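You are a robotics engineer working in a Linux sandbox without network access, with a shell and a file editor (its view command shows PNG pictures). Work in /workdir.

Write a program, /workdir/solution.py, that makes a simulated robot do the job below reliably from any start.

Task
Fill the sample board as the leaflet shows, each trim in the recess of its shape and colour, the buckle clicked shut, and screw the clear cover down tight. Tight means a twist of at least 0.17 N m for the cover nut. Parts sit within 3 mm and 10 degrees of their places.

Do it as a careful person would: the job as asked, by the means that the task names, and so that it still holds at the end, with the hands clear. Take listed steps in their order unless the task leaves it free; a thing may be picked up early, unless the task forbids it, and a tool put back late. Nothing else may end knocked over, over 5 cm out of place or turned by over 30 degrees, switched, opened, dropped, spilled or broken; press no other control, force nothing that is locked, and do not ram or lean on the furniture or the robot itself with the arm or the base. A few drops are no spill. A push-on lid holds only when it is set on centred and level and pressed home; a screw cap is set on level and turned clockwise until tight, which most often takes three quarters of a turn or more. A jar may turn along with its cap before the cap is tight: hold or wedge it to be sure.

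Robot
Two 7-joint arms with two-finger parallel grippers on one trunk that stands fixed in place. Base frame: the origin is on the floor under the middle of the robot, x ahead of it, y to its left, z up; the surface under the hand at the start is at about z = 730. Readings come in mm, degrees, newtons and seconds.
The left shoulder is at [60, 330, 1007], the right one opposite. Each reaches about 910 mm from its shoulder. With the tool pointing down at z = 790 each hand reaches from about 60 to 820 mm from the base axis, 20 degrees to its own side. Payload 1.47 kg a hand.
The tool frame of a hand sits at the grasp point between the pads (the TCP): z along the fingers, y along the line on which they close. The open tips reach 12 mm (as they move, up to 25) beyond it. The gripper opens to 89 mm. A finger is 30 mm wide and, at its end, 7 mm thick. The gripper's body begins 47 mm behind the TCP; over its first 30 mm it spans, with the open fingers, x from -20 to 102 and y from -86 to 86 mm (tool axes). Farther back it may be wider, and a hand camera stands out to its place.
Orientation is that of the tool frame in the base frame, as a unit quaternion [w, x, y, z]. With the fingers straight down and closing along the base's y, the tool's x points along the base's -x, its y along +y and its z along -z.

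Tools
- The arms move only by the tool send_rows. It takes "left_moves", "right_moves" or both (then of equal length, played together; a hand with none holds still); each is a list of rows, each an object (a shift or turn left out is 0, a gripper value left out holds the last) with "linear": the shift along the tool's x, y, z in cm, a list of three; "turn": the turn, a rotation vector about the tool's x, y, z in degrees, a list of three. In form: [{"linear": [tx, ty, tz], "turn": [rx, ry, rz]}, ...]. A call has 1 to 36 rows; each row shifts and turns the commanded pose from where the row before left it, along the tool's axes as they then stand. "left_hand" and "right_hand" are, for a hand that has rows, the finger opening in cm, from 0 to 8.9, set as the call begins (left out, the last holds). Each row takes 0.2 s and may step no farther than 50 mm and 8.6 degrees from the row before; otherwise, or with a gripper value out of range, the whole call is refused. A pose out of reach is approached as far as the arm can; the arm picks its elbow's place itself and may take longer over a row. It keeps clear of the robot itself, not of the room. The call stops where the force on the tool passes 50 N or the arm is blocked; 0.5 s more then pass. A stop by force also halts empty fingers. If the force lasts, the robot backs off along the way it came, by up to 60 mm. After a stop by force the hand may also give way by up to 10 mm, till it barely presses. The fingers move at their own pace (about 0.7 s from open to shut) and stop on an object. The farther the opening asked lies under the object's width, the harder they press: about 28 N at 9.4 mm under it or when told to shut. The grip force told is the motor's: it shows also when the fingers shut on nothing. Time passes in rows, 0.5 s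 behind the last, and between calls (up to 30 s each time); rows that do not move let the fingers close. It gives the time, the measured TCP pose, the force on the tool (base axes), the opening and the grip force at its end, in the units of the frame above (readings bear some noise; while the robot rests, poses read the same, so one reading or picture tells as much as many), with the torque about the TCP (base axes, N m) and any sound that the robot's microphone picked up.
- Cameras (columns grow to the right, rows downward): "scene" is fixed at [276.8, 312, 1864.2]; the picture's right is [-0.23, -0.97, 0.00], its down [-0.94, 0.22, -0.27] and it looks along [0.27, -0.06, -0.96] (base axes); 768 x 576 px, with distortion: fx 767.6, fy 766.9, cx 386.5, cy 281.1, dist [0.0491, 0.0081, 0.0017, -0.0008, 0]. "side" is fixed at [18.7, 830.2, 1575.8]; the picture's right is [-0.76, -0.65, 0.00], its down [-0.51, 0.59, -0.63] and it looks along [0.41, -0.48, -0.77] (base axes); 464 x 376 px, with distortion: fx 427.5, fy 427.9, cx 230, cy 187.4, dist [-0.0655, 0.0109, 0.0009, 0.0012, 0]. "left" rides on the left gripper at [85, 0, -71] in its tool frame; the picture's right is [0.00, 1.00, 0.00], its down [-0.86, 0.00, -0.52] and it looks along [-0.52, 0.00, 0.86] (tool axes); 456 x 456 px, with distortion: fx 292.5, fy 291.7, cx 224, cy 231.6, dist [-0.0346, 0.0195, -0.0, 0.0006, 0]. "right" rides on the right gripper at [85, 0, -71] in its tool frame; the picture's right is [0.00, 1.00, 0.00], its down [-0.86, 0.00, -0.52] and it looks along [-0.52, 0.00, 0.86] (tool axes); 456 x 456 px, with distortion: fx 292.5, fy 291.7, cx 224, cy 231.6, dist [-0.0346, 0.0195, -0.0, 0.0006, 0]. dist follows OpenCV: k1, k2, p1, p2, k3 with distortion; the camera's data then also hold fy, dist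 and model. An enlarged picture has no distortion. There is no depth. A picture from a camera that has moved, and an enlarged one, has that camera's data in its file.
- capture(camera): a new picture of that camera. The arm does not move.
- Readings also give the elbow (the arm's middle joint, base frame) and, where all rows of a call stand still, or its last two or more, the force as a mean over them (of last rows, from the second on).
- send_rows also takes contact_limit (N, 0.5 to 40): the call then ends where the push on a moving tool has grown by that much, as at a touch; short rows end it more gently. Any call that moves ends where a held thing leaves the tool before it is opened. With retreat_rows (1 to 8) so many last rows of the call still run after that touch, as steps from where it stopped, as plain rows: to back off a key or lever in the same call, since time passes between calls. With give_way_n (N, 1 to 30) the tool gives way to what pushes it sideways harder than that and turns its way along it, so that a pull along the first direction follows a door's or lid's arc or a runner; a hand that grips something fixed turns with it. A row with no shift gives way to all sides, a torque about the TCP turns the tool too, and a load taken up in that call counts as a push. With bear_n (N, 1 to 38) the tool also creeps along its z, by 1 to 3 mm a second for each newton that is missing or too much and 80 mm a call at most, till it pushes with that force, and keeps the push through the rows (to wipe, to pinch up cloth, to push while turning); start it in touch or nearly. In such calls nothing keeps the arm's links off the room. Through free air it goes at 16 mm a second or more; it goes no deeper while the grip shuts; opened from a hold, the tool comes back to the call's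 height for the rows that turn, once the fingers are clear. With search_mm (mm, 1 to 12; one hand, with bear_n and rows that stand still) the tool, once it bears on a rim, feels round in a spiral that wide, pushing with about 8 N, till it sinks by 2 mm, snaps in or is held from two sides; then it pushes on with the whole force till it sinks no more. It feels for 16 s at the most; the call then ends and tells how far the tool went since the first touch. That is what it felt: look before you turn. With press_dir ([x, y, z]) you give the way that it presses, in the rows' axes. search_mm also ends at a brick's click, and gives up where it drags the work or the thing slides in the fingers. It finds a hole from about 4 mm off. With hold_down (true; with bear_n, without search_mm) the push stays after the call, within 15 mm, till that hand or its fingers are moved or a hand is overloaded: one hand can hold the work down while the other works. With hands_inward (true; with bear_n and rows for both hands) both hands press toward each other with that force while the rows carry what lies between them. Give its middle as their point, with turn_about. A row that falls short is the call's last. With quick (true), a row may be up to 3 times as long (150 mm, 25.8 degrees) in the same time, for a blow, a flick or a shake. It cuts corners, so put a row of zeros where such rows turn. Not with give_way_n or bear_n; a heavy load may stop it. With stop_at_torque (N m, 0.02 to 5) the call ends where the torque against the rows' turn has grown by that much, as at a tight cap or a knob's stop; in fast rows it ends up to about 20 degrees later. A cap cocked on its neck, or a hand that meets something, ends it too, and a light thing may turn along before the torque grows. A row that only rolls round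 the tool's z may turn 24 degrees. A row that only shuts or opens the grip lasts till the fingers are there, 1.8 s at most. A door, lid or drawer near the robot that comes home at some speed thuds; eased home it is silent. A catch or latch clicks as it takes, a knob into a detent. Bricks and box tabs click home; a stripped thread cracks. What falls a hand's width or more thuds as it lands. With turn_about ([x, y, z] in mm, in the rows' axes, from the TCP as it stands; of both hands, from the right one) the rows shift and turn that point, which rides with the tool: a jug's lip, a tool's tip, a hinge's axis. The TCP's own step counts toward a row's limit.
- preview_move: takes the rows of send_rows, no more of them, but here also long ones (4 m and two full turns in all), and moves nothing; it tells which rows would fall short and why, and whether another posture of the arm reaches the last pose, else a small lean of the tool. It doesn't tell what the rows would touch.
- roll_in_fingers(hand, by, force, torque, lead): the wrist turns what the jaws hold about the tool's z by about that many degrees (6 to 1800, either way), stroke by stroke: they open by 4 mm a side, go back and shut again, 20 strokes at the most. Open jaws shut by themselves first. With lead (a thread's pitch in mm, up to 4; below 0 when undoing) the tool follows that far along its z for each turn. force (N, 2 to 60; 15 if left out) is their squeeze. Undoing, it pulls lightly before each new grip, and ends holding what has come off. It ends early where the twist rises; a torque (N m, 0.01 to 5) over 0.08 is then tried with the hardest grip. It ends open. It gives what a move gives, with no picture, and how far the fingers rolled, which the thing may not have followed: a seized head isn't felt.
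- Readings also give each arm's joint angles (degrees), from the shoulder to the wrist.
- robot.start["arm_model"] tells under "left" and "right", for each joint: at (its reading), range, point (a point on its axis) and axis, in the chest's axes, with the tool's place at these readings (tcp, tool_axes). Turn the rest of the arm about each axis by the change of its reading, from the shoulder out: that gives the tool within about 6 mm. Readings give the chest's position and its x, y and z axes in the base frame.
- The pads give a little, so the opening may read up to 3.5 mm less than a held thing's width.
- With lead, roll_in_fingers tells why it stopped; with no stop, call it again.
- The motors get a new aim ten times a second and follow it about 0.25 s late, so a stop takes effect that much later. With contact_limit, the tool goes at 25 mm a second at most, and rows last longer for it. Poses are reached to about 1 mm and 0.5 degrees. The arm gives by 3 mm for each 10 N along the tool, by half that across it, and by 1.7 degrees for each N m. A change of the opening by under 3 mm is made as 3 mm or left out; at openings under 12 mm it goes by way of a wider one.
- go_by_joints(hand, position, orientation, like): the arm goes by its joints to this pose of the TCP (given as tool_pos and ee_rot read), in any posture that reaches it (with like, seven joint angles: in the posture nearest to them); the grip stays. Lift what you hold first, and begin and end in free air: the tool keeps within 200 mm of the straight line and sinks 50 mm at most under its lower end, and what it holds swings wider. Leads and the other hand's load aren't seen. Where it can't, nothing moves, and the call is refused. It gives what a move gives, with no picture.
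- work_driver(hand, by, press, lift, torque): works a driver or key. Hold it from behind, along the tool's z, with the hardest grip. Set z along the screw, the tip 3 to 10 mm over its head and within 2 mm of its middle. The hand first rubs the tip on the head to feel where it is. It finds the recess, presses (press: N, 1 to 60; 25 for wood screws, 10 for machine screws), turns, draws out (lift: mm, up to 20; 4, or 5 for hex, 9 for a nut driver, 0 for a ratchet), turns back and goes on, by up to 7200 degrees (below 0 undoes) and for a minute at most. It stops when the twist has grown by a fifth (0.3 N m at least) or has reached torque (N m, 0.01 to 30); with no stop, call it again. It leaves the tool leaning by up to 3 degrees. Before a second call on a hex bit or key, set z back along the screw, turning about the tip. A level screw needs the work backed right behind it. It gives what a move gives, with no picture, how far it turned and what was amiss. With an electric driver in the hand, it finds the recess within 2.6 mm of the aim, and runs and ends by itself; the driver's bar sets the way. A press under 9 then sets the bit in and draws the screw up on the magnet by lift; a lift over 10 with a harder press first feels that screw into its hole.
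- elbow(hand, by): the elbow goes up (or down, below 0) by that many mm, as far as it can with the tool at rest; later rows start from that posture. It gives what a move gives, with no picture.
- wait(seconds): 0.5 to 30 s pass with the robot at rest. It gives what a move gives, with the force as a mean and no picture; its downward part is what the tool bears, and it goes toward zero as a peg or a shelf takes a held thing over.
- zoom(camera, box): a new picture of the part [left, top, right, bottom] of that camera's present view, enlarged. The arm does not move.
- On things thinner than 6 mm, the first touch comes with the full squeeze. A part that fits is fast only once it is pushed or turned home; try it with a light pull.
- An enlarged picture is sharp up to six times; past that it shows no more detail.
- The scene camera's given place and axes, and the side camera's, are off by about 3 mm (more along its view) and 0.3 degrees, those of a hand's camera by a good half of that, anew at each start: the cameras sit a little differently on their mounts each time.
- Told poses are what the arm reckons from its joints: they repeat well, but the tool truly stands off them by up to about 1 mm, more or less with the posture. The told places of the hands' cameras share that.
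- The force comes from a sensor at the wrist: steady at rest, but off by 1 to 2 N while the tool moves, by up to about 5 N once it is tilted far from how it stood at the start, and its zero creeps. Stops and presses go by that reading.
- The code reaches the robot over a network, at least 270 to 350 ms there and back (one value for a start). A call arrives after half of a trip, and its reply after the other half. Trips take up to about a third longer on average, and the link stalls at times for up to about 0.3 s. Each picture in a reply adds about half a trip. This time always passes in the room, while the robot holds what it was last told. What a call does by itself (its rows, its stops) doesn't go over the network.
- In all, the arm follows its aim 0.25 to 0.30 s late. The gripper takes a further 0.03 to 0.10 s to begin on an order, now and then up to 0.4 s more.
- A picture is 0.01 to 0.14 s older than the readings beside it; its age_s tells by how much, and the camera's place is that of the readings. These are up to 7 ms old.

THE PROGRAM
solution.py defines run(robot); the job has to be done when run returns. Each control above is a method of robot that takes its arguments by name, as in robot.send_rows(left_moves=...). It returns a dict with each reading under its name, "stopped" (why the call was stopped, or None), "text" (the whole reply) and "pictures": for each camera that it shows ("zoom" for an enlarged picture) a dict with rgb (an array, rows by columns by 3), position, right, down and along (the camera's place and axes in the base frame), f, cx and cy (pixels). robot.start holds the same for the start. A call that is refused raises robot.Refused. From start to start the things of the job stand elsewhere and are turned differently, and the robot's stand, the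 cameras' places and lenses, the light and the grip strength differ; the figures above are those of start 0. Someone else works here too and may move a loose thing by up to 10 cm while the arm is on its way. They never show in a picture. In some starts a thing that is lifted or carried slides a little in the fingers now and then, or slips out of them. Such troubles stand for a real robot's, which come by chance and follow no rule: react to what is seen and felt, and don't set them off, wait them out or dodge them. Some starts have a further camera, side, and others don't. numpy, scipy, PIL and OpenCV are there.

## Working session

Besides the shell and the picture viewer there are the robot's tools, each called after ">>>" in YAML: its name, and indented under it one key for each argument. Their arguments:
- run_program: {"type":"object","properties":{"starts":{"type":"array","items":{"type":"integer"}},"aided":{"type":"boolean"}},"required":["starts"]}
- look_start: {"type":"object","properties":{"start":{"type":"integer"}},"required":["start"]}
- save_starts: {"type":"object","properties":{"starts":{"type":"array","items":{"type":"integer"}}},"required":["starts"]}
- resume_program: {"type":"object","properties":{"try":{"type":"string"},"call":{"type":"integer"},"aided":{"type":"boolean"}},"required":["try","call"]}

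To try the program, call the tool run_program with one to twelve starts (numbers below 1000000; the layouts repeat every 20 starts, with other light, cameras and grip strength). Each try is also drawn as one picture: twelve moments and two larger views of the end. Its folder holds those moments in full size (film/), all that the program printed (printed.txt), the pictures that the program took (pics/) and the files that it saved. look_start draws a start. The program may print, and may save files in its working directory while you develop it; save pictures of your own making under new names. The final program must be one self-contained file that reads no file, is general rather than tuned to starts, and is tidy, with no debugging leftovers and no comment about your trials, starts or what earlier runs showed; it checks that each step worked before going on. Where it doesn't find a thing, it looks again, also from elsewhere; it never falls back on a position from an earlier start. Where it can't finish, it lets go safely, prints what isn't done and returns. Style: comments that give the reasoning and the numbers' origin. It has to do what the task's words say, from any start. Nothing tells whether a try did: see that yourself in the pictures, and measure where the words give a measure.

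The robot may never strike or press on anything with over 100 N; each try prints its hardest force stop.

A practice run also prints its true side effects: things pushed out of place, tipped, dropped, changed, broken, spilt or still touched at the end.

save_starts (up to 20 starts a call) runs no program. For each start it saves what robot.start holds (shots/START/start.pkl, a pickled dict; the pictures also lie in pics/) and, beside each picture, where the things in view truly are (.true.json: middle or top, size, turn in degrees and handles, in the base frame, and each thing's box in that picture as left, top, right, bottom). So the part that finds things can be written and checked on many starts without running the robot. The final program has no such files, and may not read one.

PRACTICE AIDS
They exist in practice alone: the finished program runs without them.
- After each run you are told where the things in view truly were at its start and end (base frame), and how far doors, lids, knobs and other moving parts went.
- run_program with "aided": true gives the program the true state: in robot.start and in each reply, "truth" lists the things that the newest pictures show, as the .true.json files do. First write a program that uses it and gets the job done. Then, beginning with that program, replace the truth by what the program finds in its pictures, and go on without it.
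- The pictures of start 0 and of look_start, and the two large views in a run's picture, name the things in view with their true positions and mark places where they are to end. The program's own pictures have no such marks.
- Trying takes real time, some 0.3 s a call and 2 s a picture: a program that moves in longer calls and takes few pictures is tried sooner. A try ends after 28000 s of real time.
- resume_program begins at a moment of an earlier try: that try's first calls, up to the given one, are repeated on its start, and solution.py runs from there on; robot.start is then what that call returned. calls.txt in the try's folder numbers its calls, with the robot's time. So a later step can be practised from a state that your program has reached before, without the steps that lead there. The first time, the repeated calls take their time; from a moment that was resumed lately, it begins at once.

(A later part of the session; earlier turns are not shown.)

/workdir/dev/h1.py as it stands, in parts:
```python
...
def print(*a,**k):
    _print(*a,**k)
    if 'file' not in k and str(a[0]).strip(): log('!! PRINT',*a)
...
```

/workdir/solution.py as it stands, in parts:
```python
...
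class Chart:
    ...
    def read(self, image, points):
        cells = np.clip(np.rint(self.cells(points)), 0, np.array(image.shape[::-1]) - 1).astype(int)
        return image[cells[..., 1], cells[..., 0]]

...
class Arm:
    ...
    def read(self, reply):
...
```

>>> run_program:
  starts: [195,196,197,198,199,200,201,202,203,204,205,206]

```text
start 195: the program ran to its end; ended at 1801 s after 914 calls; force stops 0; side effects: none; picture: runs/095_start195/film.png
truly, at the start (base frame, mm): sample rope lock middle [322.0, 101.0, 736.0], turned -75.0 degrees; sample rope lock middle [443.0, -285.0, 736.0], turned 173.0 degrees; sample rope lock middle [804.0, -116.0, 736.0], turned 84.0 degrees; sample rope lock middle [367.0, 207.0, 736.0], turned 65.0 degrees; sample rope lock middle [336.0, -69.0, 736.0], turned 164.0 degrees; narrow ladder buckle middle [495.0, -100.0, 753.0], turned -90.0 degrees; medium ladder buckle middle [495.0, -160.0, 753.0], turned -90.0 degrees; wide ladder buckle middle [495.0, -25.0, 753.0], turned -90.0 degrees; narrow strap ring middle [560.0, -15.0, 752.0], turned -90.0 degrees; medium strap ring middle [560.0, -160.0, 752.0], turned -90.0 degrees; wide strap ring middle [560.0, -85.0, 752.0], turned -90.0 degrees; barrel toggle middle [665.0, -41.0, 743.0], turned -117.0 degrees; barrel toggle middle [461.0, -290.0, 754.0], turned -78.0 degrees; barrel toggle middle [355.0, 103.0, 743.0], turned 153.0 degrees; buckle socket middle [379.0, -188.0, 737.0], turned 18.0 degrees; board cover middle [455.0, 555.0, 743.0], turned -110.0 degrees
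truly, at the end (base frame, mm): sample rope lock middle [587.0, 320.0, 748.0], turned -89.0 degrees; sample rope lock middle [586.0, 270.0, 748.0], turned -89.0 degrees; sample rope lock middle [587.0, 220.0, 748.0], turned -90.0 degrees; sample rope lock middle [587.0, 170.0, 748.0], turned -90.0 degrees; sample rope lock middle [588.0, 120.0, 748.0], turned -90.0 degrees; narrow ladder buckle middle [525.0, 339.0, 746.0], turned -90.0 degrees; medium ladder buckle middle [525.0, 300.0, 746.0], turned -90.0 degrees; wide ladder buckle middle [525.0, 253.0, 746.0], turned -90.0 degrees; narrow strap ring middle [526.0, 199.0, 745.0], turned -89.0 degrees; medium strap ring middle [527.0, 158.0, 745.0], turned -91.0 degrees; wide strap ring middle [527.0, 109.0, 745.0], turned -89.0 degrees; barrel toggle middle [454.0, 324.0, 755.0], turned 91.0 degrees; barrel toggle middle [455.0, 286.0, 755.0], turned 91.0 degrees; barrel toggle middle [455.0, 248.0, 755.0], turned 91.0 degrees; buckle socket middle [455.0, 178.0, 749.0], turned 1.0 degrees; board cover middle [514.0, 219.0, 783.0], turned -90.0 degrees
Setback with the yellow rope lock: the yellow rope lock is not where it was.
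Setback with the white rope lock: the white rope lock has slipped.
Setback with the white rope lock: the white rope lock has slipped.
The board is filled and its cover is tight.

start 196: the program ran to its end; ended at 1496 s after 784 calls; force stops 0; side effects: none; picture: runs/095_start196/film.png
truly, at the start (base frame, mm): sample rope lock middle [402.0, 90.0, 736.0], turned 130.0 degrees; sample rope lock middle [408.0, -206.0, 736.0], turned -21.0 degrees; sample rope lock middle [445.0, -18.0, 736.0], turned 3.0 degrees; sample rope lock middle [543.0, -243.0, 736.0], turned -114.0 degrees; sample rope lock middle [478.0, -133.0, 736.0], turned -78.0 degrees; narrow ladder buckle middle [545.0, -50.0, 753.0], turned -90.0 degrees; medium ladder buckle middle [545.0, -110.0, 753.0], turned -90.0 degrees; wide ladder buckle middle [545.0, 25.0, 753.0], turned -90.0 degrees; narrow strap ring middle [610.0, 35.0, 752.0], turned -90.0 degrees; medium strap ring middle [610.0, -110.0, 752.0], turned -90.0 degrees; wide strap ring middle [610.0, -35.0, 752.0], turned -90.0 degrees; barrel toggle middle [362.0, -57.0, 743.0], turned -168.0 degrees; barrel toggle middle [413.0, 22.0, 743.0], turned 122.0 degrees; barrel toggle middle [596.0, -170.0, 737.0], turned -170.0 degrees; buckle socket middle [375.0, -112.0, 737.0], turned -12.0 degrees; board cover middle [544.0, 570.0, 743.0], turned -6.0 degrees
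truly, at the end (base frame, mm): sample rope lock middle [638.0, 350.0, 748.0], turned -89.0 degrees; sample rope lock middle [638.0, 301.0, 748.0], turned -90.0 degrees; sample rope lock middle [639.0, 250.0, 748.0], turned -90.0 degrees; sample rope lock middle [638.0, 200.0, 748.0], turned -90.0 degrees; sample rope lock middle [638.0, 151.0, 748.0], turned -90.0 degrees; narrow ladder buckle middle [576.0, 368.0, 746.0], turned -90.0 degrees; medium ladder buckle middle [577.0, 330.0, 746.0], turned -90.0 degrees; wide ladder buckle middle [577.0, 283.0, 746.0], turned -90.0 degrees; narrow strap ring middle [577.0, 228.0, 745.0], turned -89.0 degrees; medium strap ring middle [578.0, 188.0, 745.0], turned -90.0 degrees; wide strap ring middle [577.0, 139.0, 745.0], turned -90.0 degrees; barrel toggle middle [507.0, 354.0, 755.0], turned 90.0 degrees; barrel toggle middle [507.0, 316.0, 755.0], turned 90.0 degrees; barrel toggle middle [507.0, 278.0, 755.0], turned -90.0 degrees; buckle socket middle [508.0, 208.0, 749.0], turned 0.0 degrees; board cover middle [566.0, 250.0, 783.0], turned -90.0 degrees
Setback with the green rope lock: the green rope lock is not where it was.
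The board is filled and its cover is tight.

start 197: the program ran to its end; ended at 1439 s after 782 calls; force stops 0; side effects: none; picture: runs/095_start197/film.png
truly, at the start (base frame, mm): sample rope lock middle [401.0, 318.0, 736.0], turned -146.0 degrees; sample rope lock middle [550.0, -283.0, 736.0], turned -2.0 degrees; sample rope lock middle [405.0, -286.0, 736.0], turned -69.0 degrees; sample rope lock middle [469.0, -52.0, 736.0], turned -137.0 degrees; sample rope lock middle [381.0, -28.0, 736.0], turned 88.0 degrees; narrow ladder buckle middle [545.0, -100.0, 753.0], turned -90.0 degrees; medium ladder buckle middle [545.0, -160.0, 753.0], turned -90.0 degrees; wide ladder buckle middle [545.0, -25.0, 753.0], turned -90.0 degrees; narrow strap ring middle [610.0, -15.0, 752.0], turned -90.0 degrees; medium strap ring middle [610.0, -160.0, 752.0], turned -90.0 degrees; wide strap ring middle [610.0, -85.0, 752.0], turned -90.0 degrees; barrel toggle middle [715.0, 270.0, 756.0], turned -59.0 degrees; barrel toggle middle [441.0, -148.0, 743.0], turned 80.0 degrees; barrel toggle middle [711.0, 162.0, 743.0], turned 50.0 degrees; buckle socket middle [373.0, -188.0, 737.0], turned 21.0 degrees; board cover middle [526.0, 533.0, 742.0], turned -29.0 degrees
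truly, at the end (base frame, mm): sample rope lock middle [637.0, 300.0, 748.0], turned -89.0 degrees; sample rope lock middle [637.0, 251.0, 748.0], turned -90.0 degrees; sample rope lock middle [638.0, 201.0, 748.0], turned -90.0 degrees; sample rope lock middle [638.0, 150.0, 748.0], turned -90.0 degrees; sample rope lock middle [638.0, 100.0, 748.0], turned -90.0 degrees; narrow ladder buckle middle [576.0, 318.0, 746.0], turned -89.0 degrees; medium ladder buckle middle [576.0, 279.0, 746.0], turned -89.0 degrees; wide ladder buckle middle [576.0, 233.0, 746.0], turned -90.0 degrees; narrow strap ring middle [576.0, 178.0, 745.0], turned -90.0 degrees; medium strap ring middle [576.0, 138.0, 745.0], turned -89.0 degrees; wide strap ring middle [577.0, 89.0, 745.0], turned -90.0 degrees; barrel toggle middle [506.0, 303.0, 755.0], turned -88.0 degrees; barrel toggle middle [506.0, 266.0, 755.0], turned -91.0 degrees; barrel toggle middle [506.0, 227.0, 755.0], turned -89.0 degrees; buckle socket middle [506.0, 158.0, 749.0], turned 0.0 degrees; board cover middle [564.0, 200.0, 783.0], turned -90.0 degrees
The board is filled and its cover is tight.

start 198: the program ran to its end; ended at 1518 s after 801 calls; force stops 0; side effects: none; picture: runs/095_start198/film.png
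truly, at the start (base frame, mm): sample rope lock middle [243.0, 197.0, 736.0], turned 7.0 degrees; sample rope lock middle [234.0, 72.0, 736.0], turned 140.0 degrees; sample rope lock middle [235.0, -236.0, 736.0], turned 50.0 degrees; sample rope lock middle [315.0, -77.0, 736.0], turned 63.0 degrees; sample rope lock middle [351.0, -255.0, 736.0], turned -29.0 degrees; narrow ladder buckle middle [395.0, -50.0, 753.0], turned -90.0 degrees; medium ladder buckle middle [395.0, -110.0, 753.0], turned -90.0 degrees; wide ladder buckle middle [395.0, 25.0, 753.0], turned -90.0 degrees; narrow strap ring middle [460.0, 35.0, 752.0], turned -90.0 degrees; medium strap ring middle [460.0, -110.0, 752.0], turned -90.0 degrees; wide strap ring middle [460.0, -35.0, 752.0], turned -90.0 degrees; barrel toggle middle [576.0, -86.0, 743.0], turned -140.0 degrees; barrel toggle middle [310.0, 64.0, 743.0], turned -145.0 degrees; barrel toggle middle [298.0, -110.0, 743.0], turned 76.0 degrees; buckle socket middle [239.0, -110.0, 737.0], turned 7.0 degrees; board cover middle [377.0, 565.0, 743.0], turned -2.0 degrees
truly, at the end (base frame, mm): sample rope lock middle [486.0, 350.0, 748.0], turned -90.0 degrees; sample rope lock middle [487.0, 301.0, 748.0], turned -90.0 degrees; sample rope lock middle [487.0, 250.0, 748.0], turned -90.0 degrees; sample rope lock middle [487.0, 200.0, 748.0], turned -90.0 degrees; sample rope lock middle [487.0, 151.0, 748.0], turned -90.0 degrees; narrow ladder buckle middle [425.0, 368.0, 746.0], turned -90.0 degrees; medium ladder buckle middle [425.0, 331.0, 746.0], turned -90.0 degrees; wide ladder buckle middle [425.0, 283.0, 746.0], turned -90.0 degrees; narrow strap ring middle [426.0, 228.0, 745.0], turned -89.0 degrees; medium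 strap ring middle [425.0, 188.0, 745.0], turned -88.0 degrees; wide strap ring middle [426.0, 140.0, 745.0], turned -90.0 degrees; barrel toggle middle [356.0, 354.0, 755.0], turned 88.0 degrees; barrel toggle middle [355.0, 316.0, 755.0], turned 88.0 degrees; barrel toggle middle [355.0, 278.0, 755.0], turned -91.0 degrees; buckle socket middle [356.0, 209.0, 749.0], turned 0.0 degrees; board cover middle [413.0, 251.0, 783.0], turned -90.0 degrees
Setback with the orange toggle: the orange toggle is not where it was.
The board is filled and its cover is tight.

start 199: the program ran to its end; ended at 1383 s after 738 calls; force stops 0; side effects: none; picture: runs/095_start199/film.png
truly, at the start (base frame, mm): sample rope lock middle [385.0, -75.0, 736.0], turned -40.0 degrees; sample rope lock middle [366.0, 23.0, 736.0], turned -92.0 degrees; sample rope lock middle [302.0, -47.0, 736.0], turned -95.0 degrees; sample rope lock middle [287.0, -222.0, 736.0], turned 150.0 degrees; sample rope lock middle [305.0, 158.0, 736.0], turned 130.0 degrees; narrow ladder buckle middle [470.0, -97.0, 753.0], turned -84.0 degrees; medium ladder buckle middle [476.0, -157.0, 753.0], turned -84.0 degrees; wide ladder buckle middle [462.0, -23.0, 753.0], turned -84.0 degrees; narrow strap ring middle [525.0, -6.0, 752.0], turned -84.0 degrees; medium strap ring middle [541.0, -150.0, 752.0], turned -84.0 degrees; wide strap ring middle [533.0, -76.0, 752.0], turned -84.0 degrees; barrel toggle middle [248.0, 72.0, 743.0], turned 67.0 degrees; barrel toggle middle [309.0, -36.0, 754.0], turned 21.0 degrees; barrel toggle middle [343.0, -197.0, 743.0], turned -49.0 degrees; buckle socket middle [286.0, -112.0, 737.0], turned 18.0 degrees; board cover middle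 [424.0, 612.0, 743.0], turned 66.0 degrees
truly, at the end (base frame, mm): sample rope lock middle [538.0, 350.0, 748.0], turned -90.0 degrees; sample rope lock middle [538.0, 300.0, 748.0], turned -90.0 degrees; sample rope lock middle [538.0, 250.0, 748.0], turned -90.0 degrees; sample rope lock middle [538.0, 201.0, 748.0], turned -90.0 degrees; sample rope lock middle [539.0, 150.0, 748.0], turned -89.0 degrees; narrow ladder buckle middle [476.0, 368.0, 746.0], turned -90.0 degrees; medium ladder buckle middle [476.0, 330.0, 746.0], turned -90.0 degrees; wide ladder buckle middle [476.0, 282.0, 746.0], turned -90.0 degrees; narrow strap ring middle [477.0, 228.0, 745.0], turned -90.0 degrees; medium strap ring middle [477.0, 188.0, 745.0], turned -90.0 degrees; wide strap ring middle [477.0, 139.0, 745.0], turned -90.0 degrees; barrel toggle middle [406.0, 353.0, 755.0], turned -91.0 degrees; barrel toggle middle [406.0, 316.0, 755.0], turned -91.0 degrees; barrel toggle middle [407.0, 277.0, 755.0], turned -88.0 degrees; buckle socket middle [406.0, 207.0, 749.0], turned 0.0 degrees; board cover middle [465.0, 251.0, 783.0], turned 90.0 degrees
Setback with the buckle plug: the buckle plug is not where it was.
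The board is filled and its cover is tight.

start 200: the program ran to its end; ended at 1649 s after 891 calls; force stops 0; side effects: none; picture: runs/095_start200/film.png
truly, at the start (base frame, mm): sample rope lock middle [346.0, 138.0, 736.0], turned -75.0 degrees; sample rope lock middle [406.0, 9.0, 736.0], turned 149.0 degrees; sample rope lock middle [334.0, 34.0, 736.0], turned -130.0 degrees; sample rope lock middle [524.0, -184.0, 736.0], turned 56.0 degrees; sample rope lock middle [738.0, 49.0, 736.0], turned 119.0 degrees; narrow ladder buckle middle [508.0, -7.0, 753.0], turned -88.0 degrees; medium ladder buckle middle [510.0, -67.0, 753.0], turned -88.0 degrees; wide ladder buckle middle [506.0, 68.0, 753.0], turned -88.0 degrees; narrow strap ring middle [571.0, 80.0, 752.0], turned -88.0 degrees; medium strap ring middle [575.0, -65.0, 752.0], turned -88.0 degrees; wide strap ring middle [573.0, 10.0, 752.0], turned -88.0 degrees; barrel toggle middle [443.0, -93.0, 743.0], turned -92.0 degrees; barrel toggle middle [312.0, 226.0, 743.0], turned 136.0 degrees; barrel toggle middle [367.0, -145.0, 743.0], turned 98.0 degrees; buckle socket middle [396.0, -76.0, 737.0], turned 11.0 degrees; board cover middle [539.0, 604.0, 743.0], turned 3.0 degrees
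truly, at the end (base frame, mm): sample rope lock middle [587.0, 400.0, 748.0], turned -90.0 degrees; sample rope lock middle [588.0, 351.0, 748.0], turned -90.0 degrees; sample rope lock middle [587.0, 301.0, 748.0], turned -89.0 degrees; sample rope lock middle [588.0, 251.0, 748.0], turned -90.0 degrees; sample rope lock middle [588.0, 201.0, 748.0], turned -90.0 degrees; narrow ladder buckle middle [525.0, 418.0, 746.0], turned -90.0 degrees; medium ladder buckle middle [526.0, 381.0, 746.0], turned -89.0 degrees; wide ladder buckle middle [527.0, 332.0, 746.0], turned -90.0 degrees; narrow strap ring middle [526.0, 278.0, 745.0], turned -90.0 degrees; medium strap ring middle [527.0, 238.0, 745.0], turned -90.0 degrees; wide strap ring middle [526.0, 190.0, 745.0], turned -90.0 degrees; barrel toggle middle [456.0, 404.0, 755.0], turned 89.0 degrees; barrel toggle middle [455.0, 366.0, 755.0], turned 88.0 degrees; barrel toggle middle [456.0, 328.0, 755.0], turned 92.0 degrees; buckle socket middle [456.0, 258.0, 749.0], turned 0.0 degrees; board cover middle [515.0, 300.0, 783.0], turned 90.0 degrees
Setback with the cover: the cover has slipped.
Setback with the cover: the left hand did not get where it should.
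Setback with the far cover nut: the far cover nut has slipped.
Setback with the far cover nut: the far cover nut is not where it was.
Setback with the near cover nut: it does not go over its stud.
The near cover nut binds too early; turning it back.
The board is filled and its cover is tight.

start 201: the program ran to its end; ended at 1473 s after 800 calls; force stops 0; side effects: none; picture: runs/095_start201/film.png
truly, at the start (base frame, mm): sample rope lock middle [226.0, -8.0, 736.0], turned 114.0 degrees; sample rope lock middle [346.0, -264.0, 736.0], turned 96.0 degrees; sample rope lock middle [316.0, -168.0, 736.0], turned -29.0 degrees; sample rope lock middle [262.0, -337.0, 736.0], turned -152.0 degrees; sample rope lock middle [299.0, -57.0, 736.0], turned 68.0 degrees; narrow ladder buckle middle [417.0, -152.0, 753.0], turned -87.0 degrees; medium ladder buckle middle [420.0, -212.0, 753.0], turned -87.0 degrees; wide ladder buckle middle [412.0, -77.0, 753.0], turned -87.0 degrees; narrow strap ring middle [476.0, -63.0, 752.0], turned -87.0 degrees; medium strap ring middle [485.0, -208.0, 752.0], turned -87.0 degrees; wide strap ring middle [481.0, -133.0, 752.0], turned -87.0 degrees; barrel toggle middle [252.0, -137.0, 743.0], turned -36.0 degrees; barrel toggle middle [322.0, -27.0, 743.0], turned -14.0 degrees; barrel toggle middle [316.0, -239.0, 743.0], turned -150.0 degrees; buckle socket middle [244.0, -168.0, 737.0], turned 7.0 degrees; board cover middle [379.0, 447.0, 743.0], turned 3.0 degrees
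truly, at the end (base frame, mm): sample rope lock middle [487.0, 251.0, 748.0], turned -90.0 degrees; sample rope lock middle [488.0, 200.0, 748.0], turned -90.0 degrees; sample rope lock middle [488.0, 151.0, 748.0], turned -89.0 degrees; sample rope lock middle [489.0, 101.0, 748.0], turned -89.0 degrees; sample rope lock middle [489.0, 52.0, 748.0], turned -89.0 degrees; narrow ladder buckle middle [426.0, 269.0, 746.0], turned -90.0 degrees; medium ladder buckle middle [426.0, 231.0, 746.0], turned -89.0 degrees; wide ladder buckle middle [427.0, 184.0, 746.0], turned -90.0 degrees; narrow strap ring middle [427.0, 129.0, 745.0], turned -90.0 degrees; medium strap ring middle [428.0, 89.0, 745.0], turned -89.0 degrees; wide strap ring middle [427.0, 40.0, 745.0], turned -90.0 degrees; barrel toggle middle [356.0, 254.0, 755.0], turned -90.0 degrees; barrel toggle middle [356.0, 217.0, 755.0], turned -90.0 degrees; barrel toggle middle [356.0, 179.0, 755.0], turned -90.0 degrees; buckle socket middle [356.0, 108.0, 749.0], turned 0.0 degrees; board cover middle [414.0, 151.0, 783.0], turned 90.0 degrees
The board is filled and its cover is tight.

start 202: the program ran to its end; ended at 1494 s after 770 calls; force stops 0; side effects: none; picture: runs/095_start202/film.png
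truly, at the start (base frame, mm): sample rope lock middle [261.0, -213.0, 736.0], turned 34.0 degrees; sample rope lock middle [223.0, 212.0, 736.0], turned 153.0 degrees; sample rope lock middle [250.0, -35.0, 736.0], turned -179.0 degrees; sample rope lock middle [247.0, 97.0, 736.0], turned 161.0 degrees; sample rope lock middle [316.0, -100.0, 736.0], turned -66.0 degrees; narrow ladder buckle middle [402.0, -58.0, 753.0], turned -85.0 degrees; medium ladder buckle middle [407.0, -117.0, 753.0], turned -85.0 degrees; wide ladder buckle middle [396.0, 17.0, 753.0], turned -85.0 degrees; narrow strap ring middle [460.0, 32.0, 752.0], turned -85.0 degrees; medium strap ring middle [472.0, -112.0, 752.0], turned -85.0 degrees; wide strap ring middle [466.0, -38.0, 752.0], turned -85.0 degrees; barrel toggle middle [567.0, -89.0, 743.0], turned -72.0 degrees; barrel toggle middle [590.0, -168.0, 743.0], turned 56.0 degrees; barrel toggle middle [339.0, -202.0, 743.0], turned -142.0 degrees; buckle socket middle [238.0, -114.0, 737.0], turned -18.0 degrees; board cover middle [414.0, 539.0, 743.0], turned 5.0 degrees
truly, at the end (base frame, mm): sample rope lock middle [487.0, 351.0, 748.0], turned -90.0 degrees; sample rope lock middle [488.0, 301.0, 748.0], turned -90.0 degrees; sample rope lock middle [488.0, 251.0, 748.0], turned -90.0 degrees; sample rope lock middle [487.0, 202.0, 748.0], turned -90.0 degrees; sample rope lock middle [488.0, 151.0, 748.0], turned -90.0 degrees; narrow ladder buckle middle [426.0, 370.0, 746.0], turned -90.0 degrees; medium ladder buckle middle [426.0, 331.0, 746.0], turned -90.0 degrees; wide ladder buckle middle [425.0, 284.0, 746.0], turned -90.0 degrees; narrow strap ring middle [426.0, 229.0, 745.0], turned -90.0 degrees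; medium strap ring middle [425.0, 189.0, 745.0], turned -90.0 degrees; wide strap ring middle [426.0, 140.0, 745.0], turned -90.0 degrees; barrel toggle middle [356.0, 355.0, 755.0], turned -91.0 degrees; barrel toggle middle [356.0, 317.0, 755.0], turned 89.0 degrees; barrel toggle middle [356.0, 280.0, 755.0], turned 90.0 degrees; buckle socket middle [356.0, 209.0, 749.0], turned 0.0 degrees; board cover middle [415.0, 252.0, 783.0], turned 90.0 degrees
The board is filled and its cover is tight.

start 203: the program ran to its end; ended at 1468 s after 769 calls; force stops 0; side effects: none; picture: runs/095_start203/film.png
truly, at the start (base frame, mm): sample rope lock middle [480.0, -216.0, 736.0], turned 80.0 degrees; sample rope lock middle [361.0, -212.0, 736.0], turned 128.0 degrees; sample rope lock middle [223.0, 120.0, 736.0], turned 125.0 degrees; sample rope lock middle [275.0, -242.0, 736.0], turned 48.0 degrees; sample rope lock middle [240.0, 24.0, 736.0], turned 55.0 degrees; narrow ladder buckle middle [394.0, -40.0, 753.0], turned -94.0 degrees; medium ladder buckle middle [390.0, -100.0, 753.0], turned -94.0 degrees; wide ladder buckle middle [399.0, 34.0, 753.0], turned -94.0 degrees; narrow strap ring middle [464.0, 40.0, 752.0], turned -94.0 degrees; medium strap ring middle [454.0, -105.0, 752.0], turned -94.0 degrees; wide strap ring middle [460.0, -30.0, 752.0], turned -94.0 degrees; barrel toggle middle [256.0, -10.0, 743.0], turned -154.0 degrees; barrel toggle middle [613.0, -92.0, 743.0], turned -45.0 degrees; barrel toggle middle [580.0, 53.0, 743.0], turned -180.0 degrees; buckle socket middle [247.0, -130.0, 737.0], turned -14.0 degrees; board cover middle [421.0, 539.0, 743.0], turned -7.0 degrees
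truly, at the end (base frame, mm): sample rope lock middle [487.0, 350.0, 748.0], turned -90.0 degrees; sample rope lock middle [487.0, 301.0, 748.0], turned -90.0 degrees; sample rope lock middle [487.0, 251.0, 748.0], turned -90.0 degrees; sample rope lock middle [487.0, 200.0, 748.0], turned -90.0 degrees; sample rope lock middle [487.0, 151.0, 748.0], turned -89.0 degrees; narrow ladder buckle middle [426.0, 369.0, 746.0], turned -90.0 degrees; medium ladder buckle middle [426.0, 330.0, 746.0], turned -90.0 degrees; wide ladder buckle middle [425.0, 283.0, 746.0], turned -89.0 degrees; narrow strap ring middle [426.0, 228.0, 745.0], turned -90.0 degrees; medium strap ring middle [426.0, 188.0, 745.0], turned -90.0 degrees; wide strap ring middle [427.0, 139.0, 745.0], turned -89.0 degrees; barrel toggle middle [356.0, 354.0, 755.0], turned 88.0 degrees; barrel toggle middle [356.0, 316.0, 755.0], turned -88.0 degrees; barrel toggle middle [356.0, 278.0, 755.0], turned 91.0 degrees; buckle socket middle [355.0, 208.0, 749.0], turned 0.0 degrees; board cover middle [414.0, 250.0, 783.0], turned -90.0 degrees
The board is filled and its cover is tight.

start 204: the program ran to its end; ended at 1505 s after 788 calls; force stops 0; side effects: none; picture: runs/095_start204/film.png
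truly, at the start (base frame, mm): sample rope lock middle [402.0, 140.0, 736.0], turned -158.0 degrees; sample rope lock middle [759.0, -118.0, 736.0], turned 90.0 degrees; sample rope lock middle [398.0, -37.0, 736.0], turned -20.0 degrees; sample rope lock middle [375.0, 33.0, 736.0], turned 88.0 degrees; sample rope lock middle [540.0, -222.0, 736.0], turned 86.0 degrees; narrow ladder buckle middle [545.0, -50.0, 753.0], turned -90.0 degrees; medium ladder buckle middle [545.0, -110.0, 753.0], turned -90.0 degrees; wide ladder buckle middle [545.0, 25.0, 753.0], turned -90.0 degrees; narrow strap ring middle [610.0, 35.0, 752.0], turned -90.0 degrees; medium strap ring middle [610.0, -110.0, 752.0], turned -90.0 degrees; wide strap ring middle [610.0, -35.0, 752.0], turned -90.0 degrees; barrel toggle middle [465.0, 32.0, 743.0], turned -106.0 degrees; barrel toggle middle [390.0, 83.0, 743.0], turned 50.0 degrees; barrel toggle middle [496.0, -79.0, 743.0], turned -99.0 degrees; buckle socket middle [420.0, -154.0, 737.0], turned 16.0 degrees; board cover middle [584.0, 568.0, 743.0], turned 1.0 degrees
truly, at the end (base frame, mm): sample rope lock middle [637.0, 350.0, 748.0], turned -90.0 degrees; sample rope lock middle [638.0, 301.0, 748.0], turned -90.0 degrees; sample rope lock middle [638.0, 251.0, 748.0], turned -90.0 degrees; sample rope lock middle [637.0, 200.0, 748.0], turned -90.0 degrees; sample rope lock middle [637.0, 151.0, 748.0], turned -90.0 degrees; narrow ladder buckle middle [576.0, 369.0, 746.0], turned -90.0 degrees; medium ladder buckle middle [577.0, 330.0, 746.0], turned -90.0 degrees; wide ladder buckle middle [576.0, 283.0, 746.0], turned -90.0 degrees; narrow strap ring middle [576.0, 228.0, 745.0], turned -90.0 degrees; medium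 strap ring middle [576.0, 187.0, 745.0], turned -90.0 degrees; wide strap ring middle [576.0, 139.0, 745.0], turned -90.0 degrees; barrel toggle middle [506.0, 354.0, 755.0], turned 89.0 degrees; barrel toggle middle [506.0, 317.0, 755.0], turned -91.0 degrees; barrel toggle middle [506.0, 278.0, 755.0], turned 90.0 degrees; buckle socket middle [506.0, 208.0, 749.0], turned 0.0 degrees; board cover middle [564.0, 250.0, 783.0], turned 90.0 degrees
Setback with the buckle plug: the buckle plug is not where it was.
The board is filled and its cover is tight.

start 205: the program ran to its end; ended at 1565 s after 824 calls; force stops 0; side effects: none; picture: runs/095_start205/film.png
truly, at the start (base frame, mm): sample rope lock middle [361.0, -44.0, 736.0], turned -135.0 degrees; sample rope lock middle [326.0, 63.0, 736.0], turned -172.0 degrees; sample rope lock middle [367.0, -134.0, 736.0], turned 176.0 degrees; sample rope lock middle [347.0, -328.0, 736.0], turned 75.0 degrees; sample rope lock middle [598.0, -341.0, 736.0], turned -168.0 degrees; narrow ladder buckle middle [476.0, -148.0, 753.0], turned -89.0 degrees; medium ladder buckle middle [477.0, -208.0, 753.0], turned -89.0 degrees; wide ladder buckle middle [476.0, -73.0, 753.0], turned -89.0 degrees; narrow strap ring middle [541.0, -62.0, 752.0], turned -89.0 degrees; medium strap ring middle [542.0, -207.0, 752.0], turned -89.0 degrees; wide strap ring middle [541.0, -132.0, 752.0], turned -89.0 degrees; barrel toggle middle [672.0, 177.0, 743.0], turned 80.0 degrees; barrel toggle middle [678.0, 98.0, 743.0], turned 117.0 degrees; barrel toggle middle [679.0, -237.0, 743.0], turned 79.0 degrees; buckle socket middle [334.0, -211.0, 737.0], turned 1.0 degrees; board cover middle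 [486.0, 461.0, 743.0], turned -15.0 degrees
truly, at the end (base frame, mm): sample rope lock middle [586.0, 249.0, 748.0], turned -90.0 degrees; sample rope lock middle [586.0, 200.0, 748.0], turned -90.0 degrees; sample rope lock middle [586.0, 149.0, 748.0], turned -90.0 degrees; sample rope lock middle [584.0, 100.0, 748.0], turned -90.0 degrees; sample rope lock middle [585.0, 50.0, 748.0], turned -90.0 degrees; narrow ladder buckle middle [524.0, 268.0, 746.0], turned -90.0 degrees; medium ladder buckle middle [524.0, 230.0, 746.0], turned -90.0 degrees; wide ladder buckle middle [525.0, 183.0, 746.0], turned -90.0 degrees; narrow strap ring middle [525.0, 128.0, 745.0], turned -90.0 degrees; medium strap ring middle [525.0, 88.0, 745.0], turned -91.0 degrees; wide strap ring middle [524.0, 38.0, 745.0], turned -90.0 degrees; barrel toggle middle [454.0, 254.0, 755.0], turned -90.0 degrees; barrel toggle middle [455.0, 217.0, 755.0], turned -90.0 degrees; barrel toggle middle [455.0, 179.0, 755.0], turned -89.0 degrees; buckle socket middle [453.0, 108.0, 749.0], turned 0.0 degrees; board cover middle [512.0, 150.0, 783.0], turned -90.0 degrees
Setback with the green rope lock: the green rope lock has slipped.
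Setback with the green rope lock: the green rope lock has slipped.
The board is filled and its cover is tight.

start 206: the program ran to its end; ended at 1820 s after 922 calls; force stops 0; side effects: none; picture: runs/095_start206/film.png
truly, at the start (base frame, mm): sample rope lock middle [339.0, -37.0, 736.0], turned 124.0 degrees; sample rope lock middle [362.0, -398.0, 736.0], turned -85.0 degrees; sample rope lock middle [393.0, -133.0, 736.0], turned -89.0 degrees; sample rope lock middle [444.0, -255.0, 736.0], turned -104.0 degrees; sample rope lock middle [523.0, -359.0, 736.0], turned -11.0 degrees; narrow ladder buckle middle [531.0, -198.0, 753.0], turned -89.0 degrees; medium ladder buckle middle [531.0, -258.0, 753.0], turned -89.0 degrees; wide ladder buckle middle [530.0, -123.0, 753.0], turned -89.0 degrees; narrow strap ring middle [594.0, -113.0, 752.0], turned -89.0 degrees; medium strap ring middle [596.0, -258.0, 752.0], turned -89.0 degrees; wide strap ring middle [595.0, -183.0, 752.0], turned -89.0 degrees; barrel toggle middle [331.0, -245.0, 757.0], turned -143.0 degrees; barrel toggle middle [304.0, -119.0, 743.0], turned 79.0 degrees; barrel toggle middle [670.0, -159.0, 755.0], turned 40.0 degrees; buckle socket middle [325.0, -230.0, 737.0], turned -8.0 degrees; board cover middle [552.0, 429.0, 743.0], turned 0.0 degrees
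truly, at the end (base frame, mm): sample rope lock middle [589.0, 200.0, 748.0], turned -90.0 degrees; sample rope lock middle [588.0, 149.0, 748.0], turned -90.0 degrees; sample rope lock middle [588.0, 101.0, 748.0], turned -90.0 degrees; sample rope lock middle [588.0, 50.0, 748.0], turned -91.0 degrees; sample rope lock middle [588.0, 1.0, 748.0], turned -90.0 degrees; narrow ladder buckle middle [527.0, 218.0, 746.0], turned -90.0 degrees; medium ladder buckle middle [527.0, 180.0, 746.0], turned -90.0 degrees; wide ladder buckle middle [527.0, 133.0, 746.0], turned -90.0 degrees; narrow strap ring middle [527.0, 77.0, 745.0], turned -90.0 degrees; medium strap ring middle [526.0, 38.0, 745.0], turned -89.0 degrees; wide strap ring middle [527.0, -12.0, 745.0], turned -90.0 degrees; barrel toggle middle [457.0, 204.0, 755.0], turned 89.0 degrees; barrel toggle middle [456.0, 166.0, 755.0], turned -91.0 degrees; barrel toggle middle [456.0, 128.0, 755.0], turned 91.0 degrees; buckle socket middle [456.0, 58.0, 749.0], turned 0.0 degrees; board cover middle [515.0, 99.0, 783.0], turned 90.0 degrees
Setback with the 25 mm ladder buckle: the 25 mm ladder buckle is not where it was.
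The board is filled and its cover is tight.
```

```bash
cd /workdir && cmp solution.py dev/solution_095.py && echo same && python3 dev/ends.py 095 && ls
```

```text
same
dev
pics
runs
shots
solution.py
src
start0
```

View /workdir/dev/v.png

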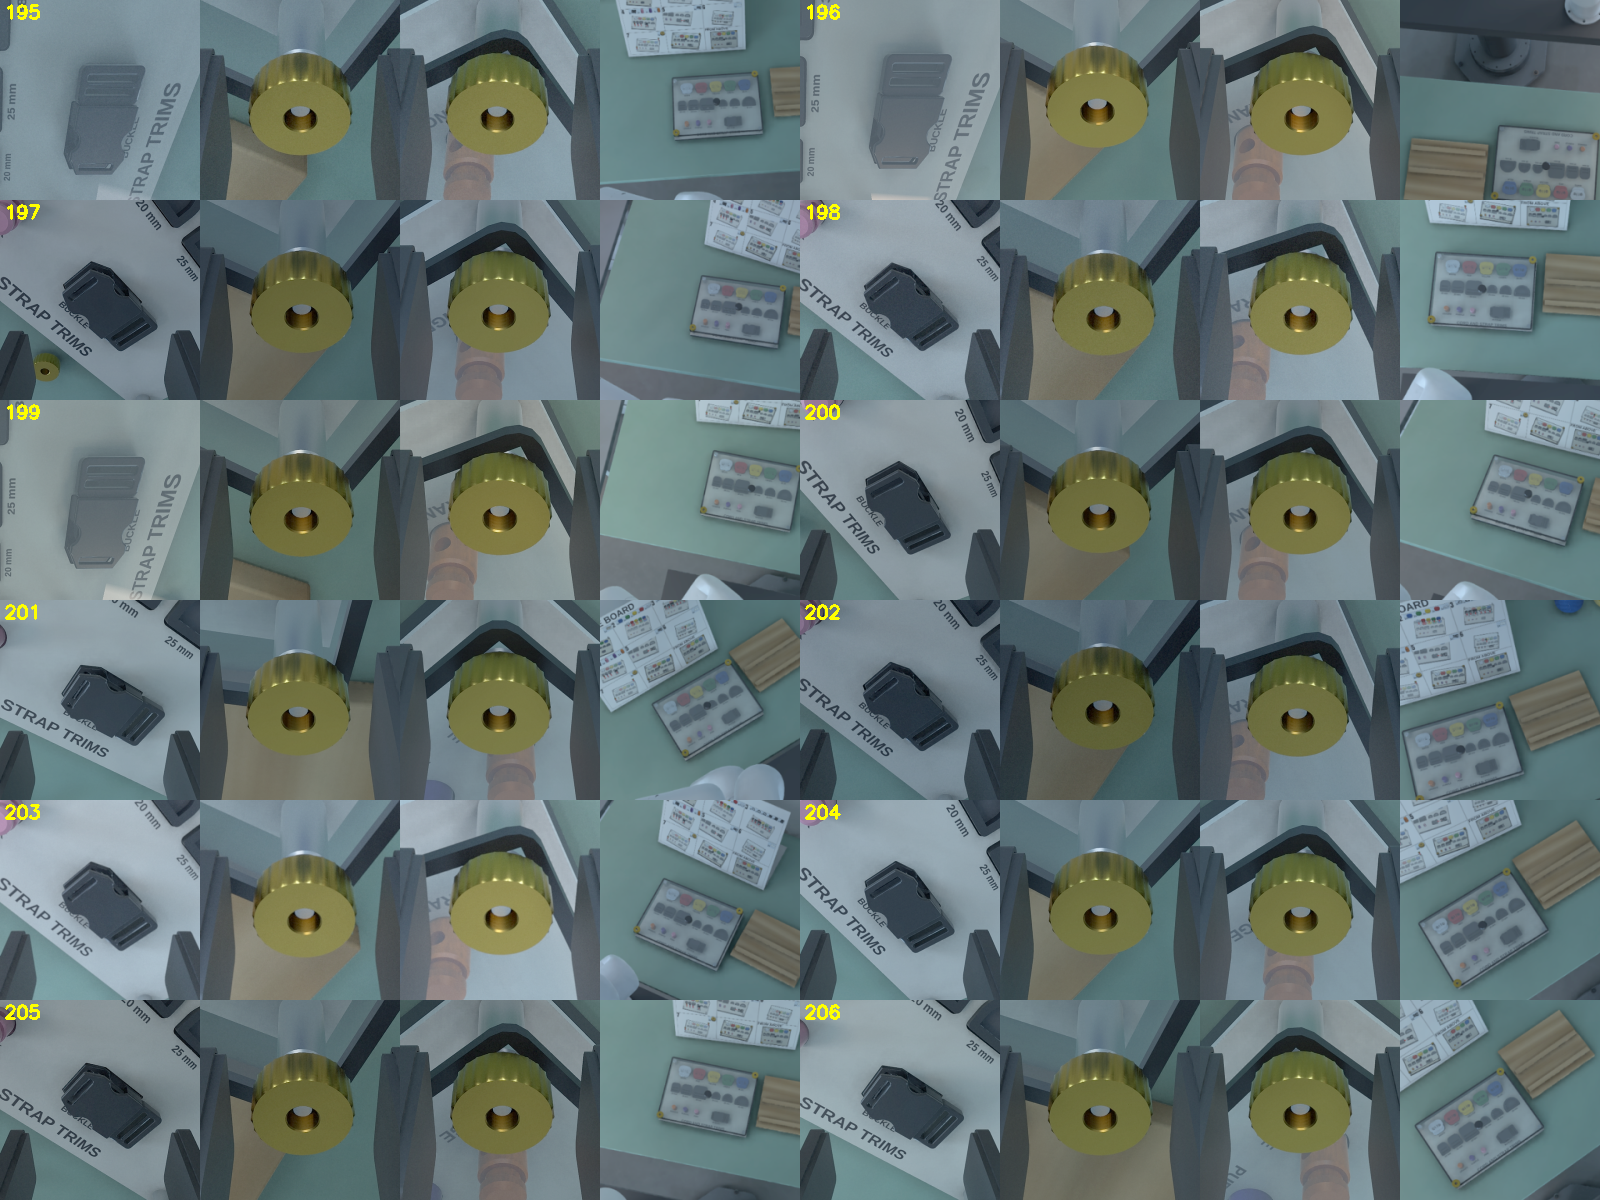

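```bash
cd /workdir && cat dev/ends.py; ls runs | tail -15
```

```text
import glob,json,os,sys,cv2
import numpy as np
def g(im): return (255*(im/255.)**.6).astype(np.uint8)
cells=[]
for d in sorted(glob.glob(f'/workdir/runs/{sys.argv[1]}_start*')):
    F=sorted(glob.glob(d+'/pics/*_zoom.json'),key=lambda f:int(os.path.basename(f).split('_')[0]))
    if 'Not done' in open(d+'/printed.txt').read(): continue
    F=F[:-38]; J=[json.load(open(f)) for f in F]
    def spot(j,z):
        r=np.array(j['along'])+(228-j['cx'])/j['f']*np.array(j['right'])+(228-j['cy'])/j['f']*np.array(j['down'])
        return (np.array(j['position'])+r*(z-j['position'][2])/r[2])[:2]
    near=spot(J[-1],780); mid=near+(96,-137); far=near+(192,-274)
    kf=max(k for k,j in enumerate(J) if j['position'][2]<950 and j['f']>1100 and np.linalg.norm(spot(j,780)-far)<25)
    kb=max(k for k,j in enumerate(J) if 860<j['position'][2]<910 and np.linalg.norm(spot(j,748)-(mid+(-58,-50)))<22)
    row=[cv2.resize(g(cv2.imread(F[k][:-4]+'png')),(200,200),interpolation=cv2.INTER_AREA) for k in (kb,kf,len(J)-1)]
    f=cv2.imread(sorted(glob.glob(d+'/film/*.png'))[-1]); h,w=f.shape[:2]
    row.append(cv2.resize(g(f[int(.12*h):int(.72*h),int(.25*w):int(.25*w)+int(.6*h)]),(200,200),interpolation=cv2.INTER_AREA))
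    row=np.hstack(row); cv2.putText(row,d.split('start')[1],(4,18),0,.6,(0,255,255),2); cells.append(row)
if len(cells)%2: cells.append(cells[0]*0)
cv2.imwrite('/workdir/dev/v.png',np.vstack([np.hstack(cells[i:i+2]) for i in range(0,len(cells),2)]))
092_start193
092_start194
094_start190
095_start195
095_start196
095_start197
095_start198
095_start199
095_start200
095_start201
095_start202
095_start203
095_start204
095_start205
095_start206
```

```bash
cd /workdir && for d in runs/095_start*; do echo "== $d"; grep -v -i -E "^\s*$" $d/printed.txt | cut -c1-170 | tail -30; done | head -300; python3 -c "import ast;ast.parse(open('solution.py').read());print('parses')"; grep -n -E "open\(|imread|np\.load|pickle|truth" solution.py | head
```

```text
== runs/095_start195
Setback with the yellow rope lock: the yellow rope lock is not where it was.
Setback with the white rope lock: the white rope lock has slipped.
Setback with the white rope lock: the white rope lock has slipped.
The board is filled and its cover is tight.
== runs/095_start196
Setback with the green rope lock: the green rope lock is not where it was.
The board is filled and its cover is tight.
== runs/095_start197
The board is filled and its cover is tight.
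== runs/095_start198
Setback with the orange toggle: the orange toggle is not where it was.
The board is filled and its cover is tight.
== runs/095_start199
Setback with the buckle plug: the buckle plug is not where it was.
The board is filled and its cover is tight.
== runs/095_start200
Setback with the cover: the cover has slipped.
Setback with the cover: the left hand did not get where it should.
Setback with the far cover nut: the far cover nut has slipped.
Setback with the far cover nut: the far cover nut is not where it was.
Setback with the near cover nut: it does not go over its stud.
The near cover nut binds too early; turning it back.
The board is filled and its cover is tight.
== runs/095_start201
The board is filled and its cover is tight.
== runs/095_start202
The board is filled and its cover is tight.
== runs/095_start203
The board is filled and its cover is tight.
== runs/095_start204
Setback with the buckle plug: the buckle plug is not where it was.
The board is filled and its cover is tight.
== runs/095_start205
Setback with the green rope lock: the green rope lock has slipped.
Setback with the green rope lock: the green rope lock has slipped.
The board is filled and its cover is tight.
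== runs/095_start206
Setback with the 25 mm ladder buckle: the 25 mm ladder buckle is not where it was.
The board is filled and its cover is tight.
parses
```

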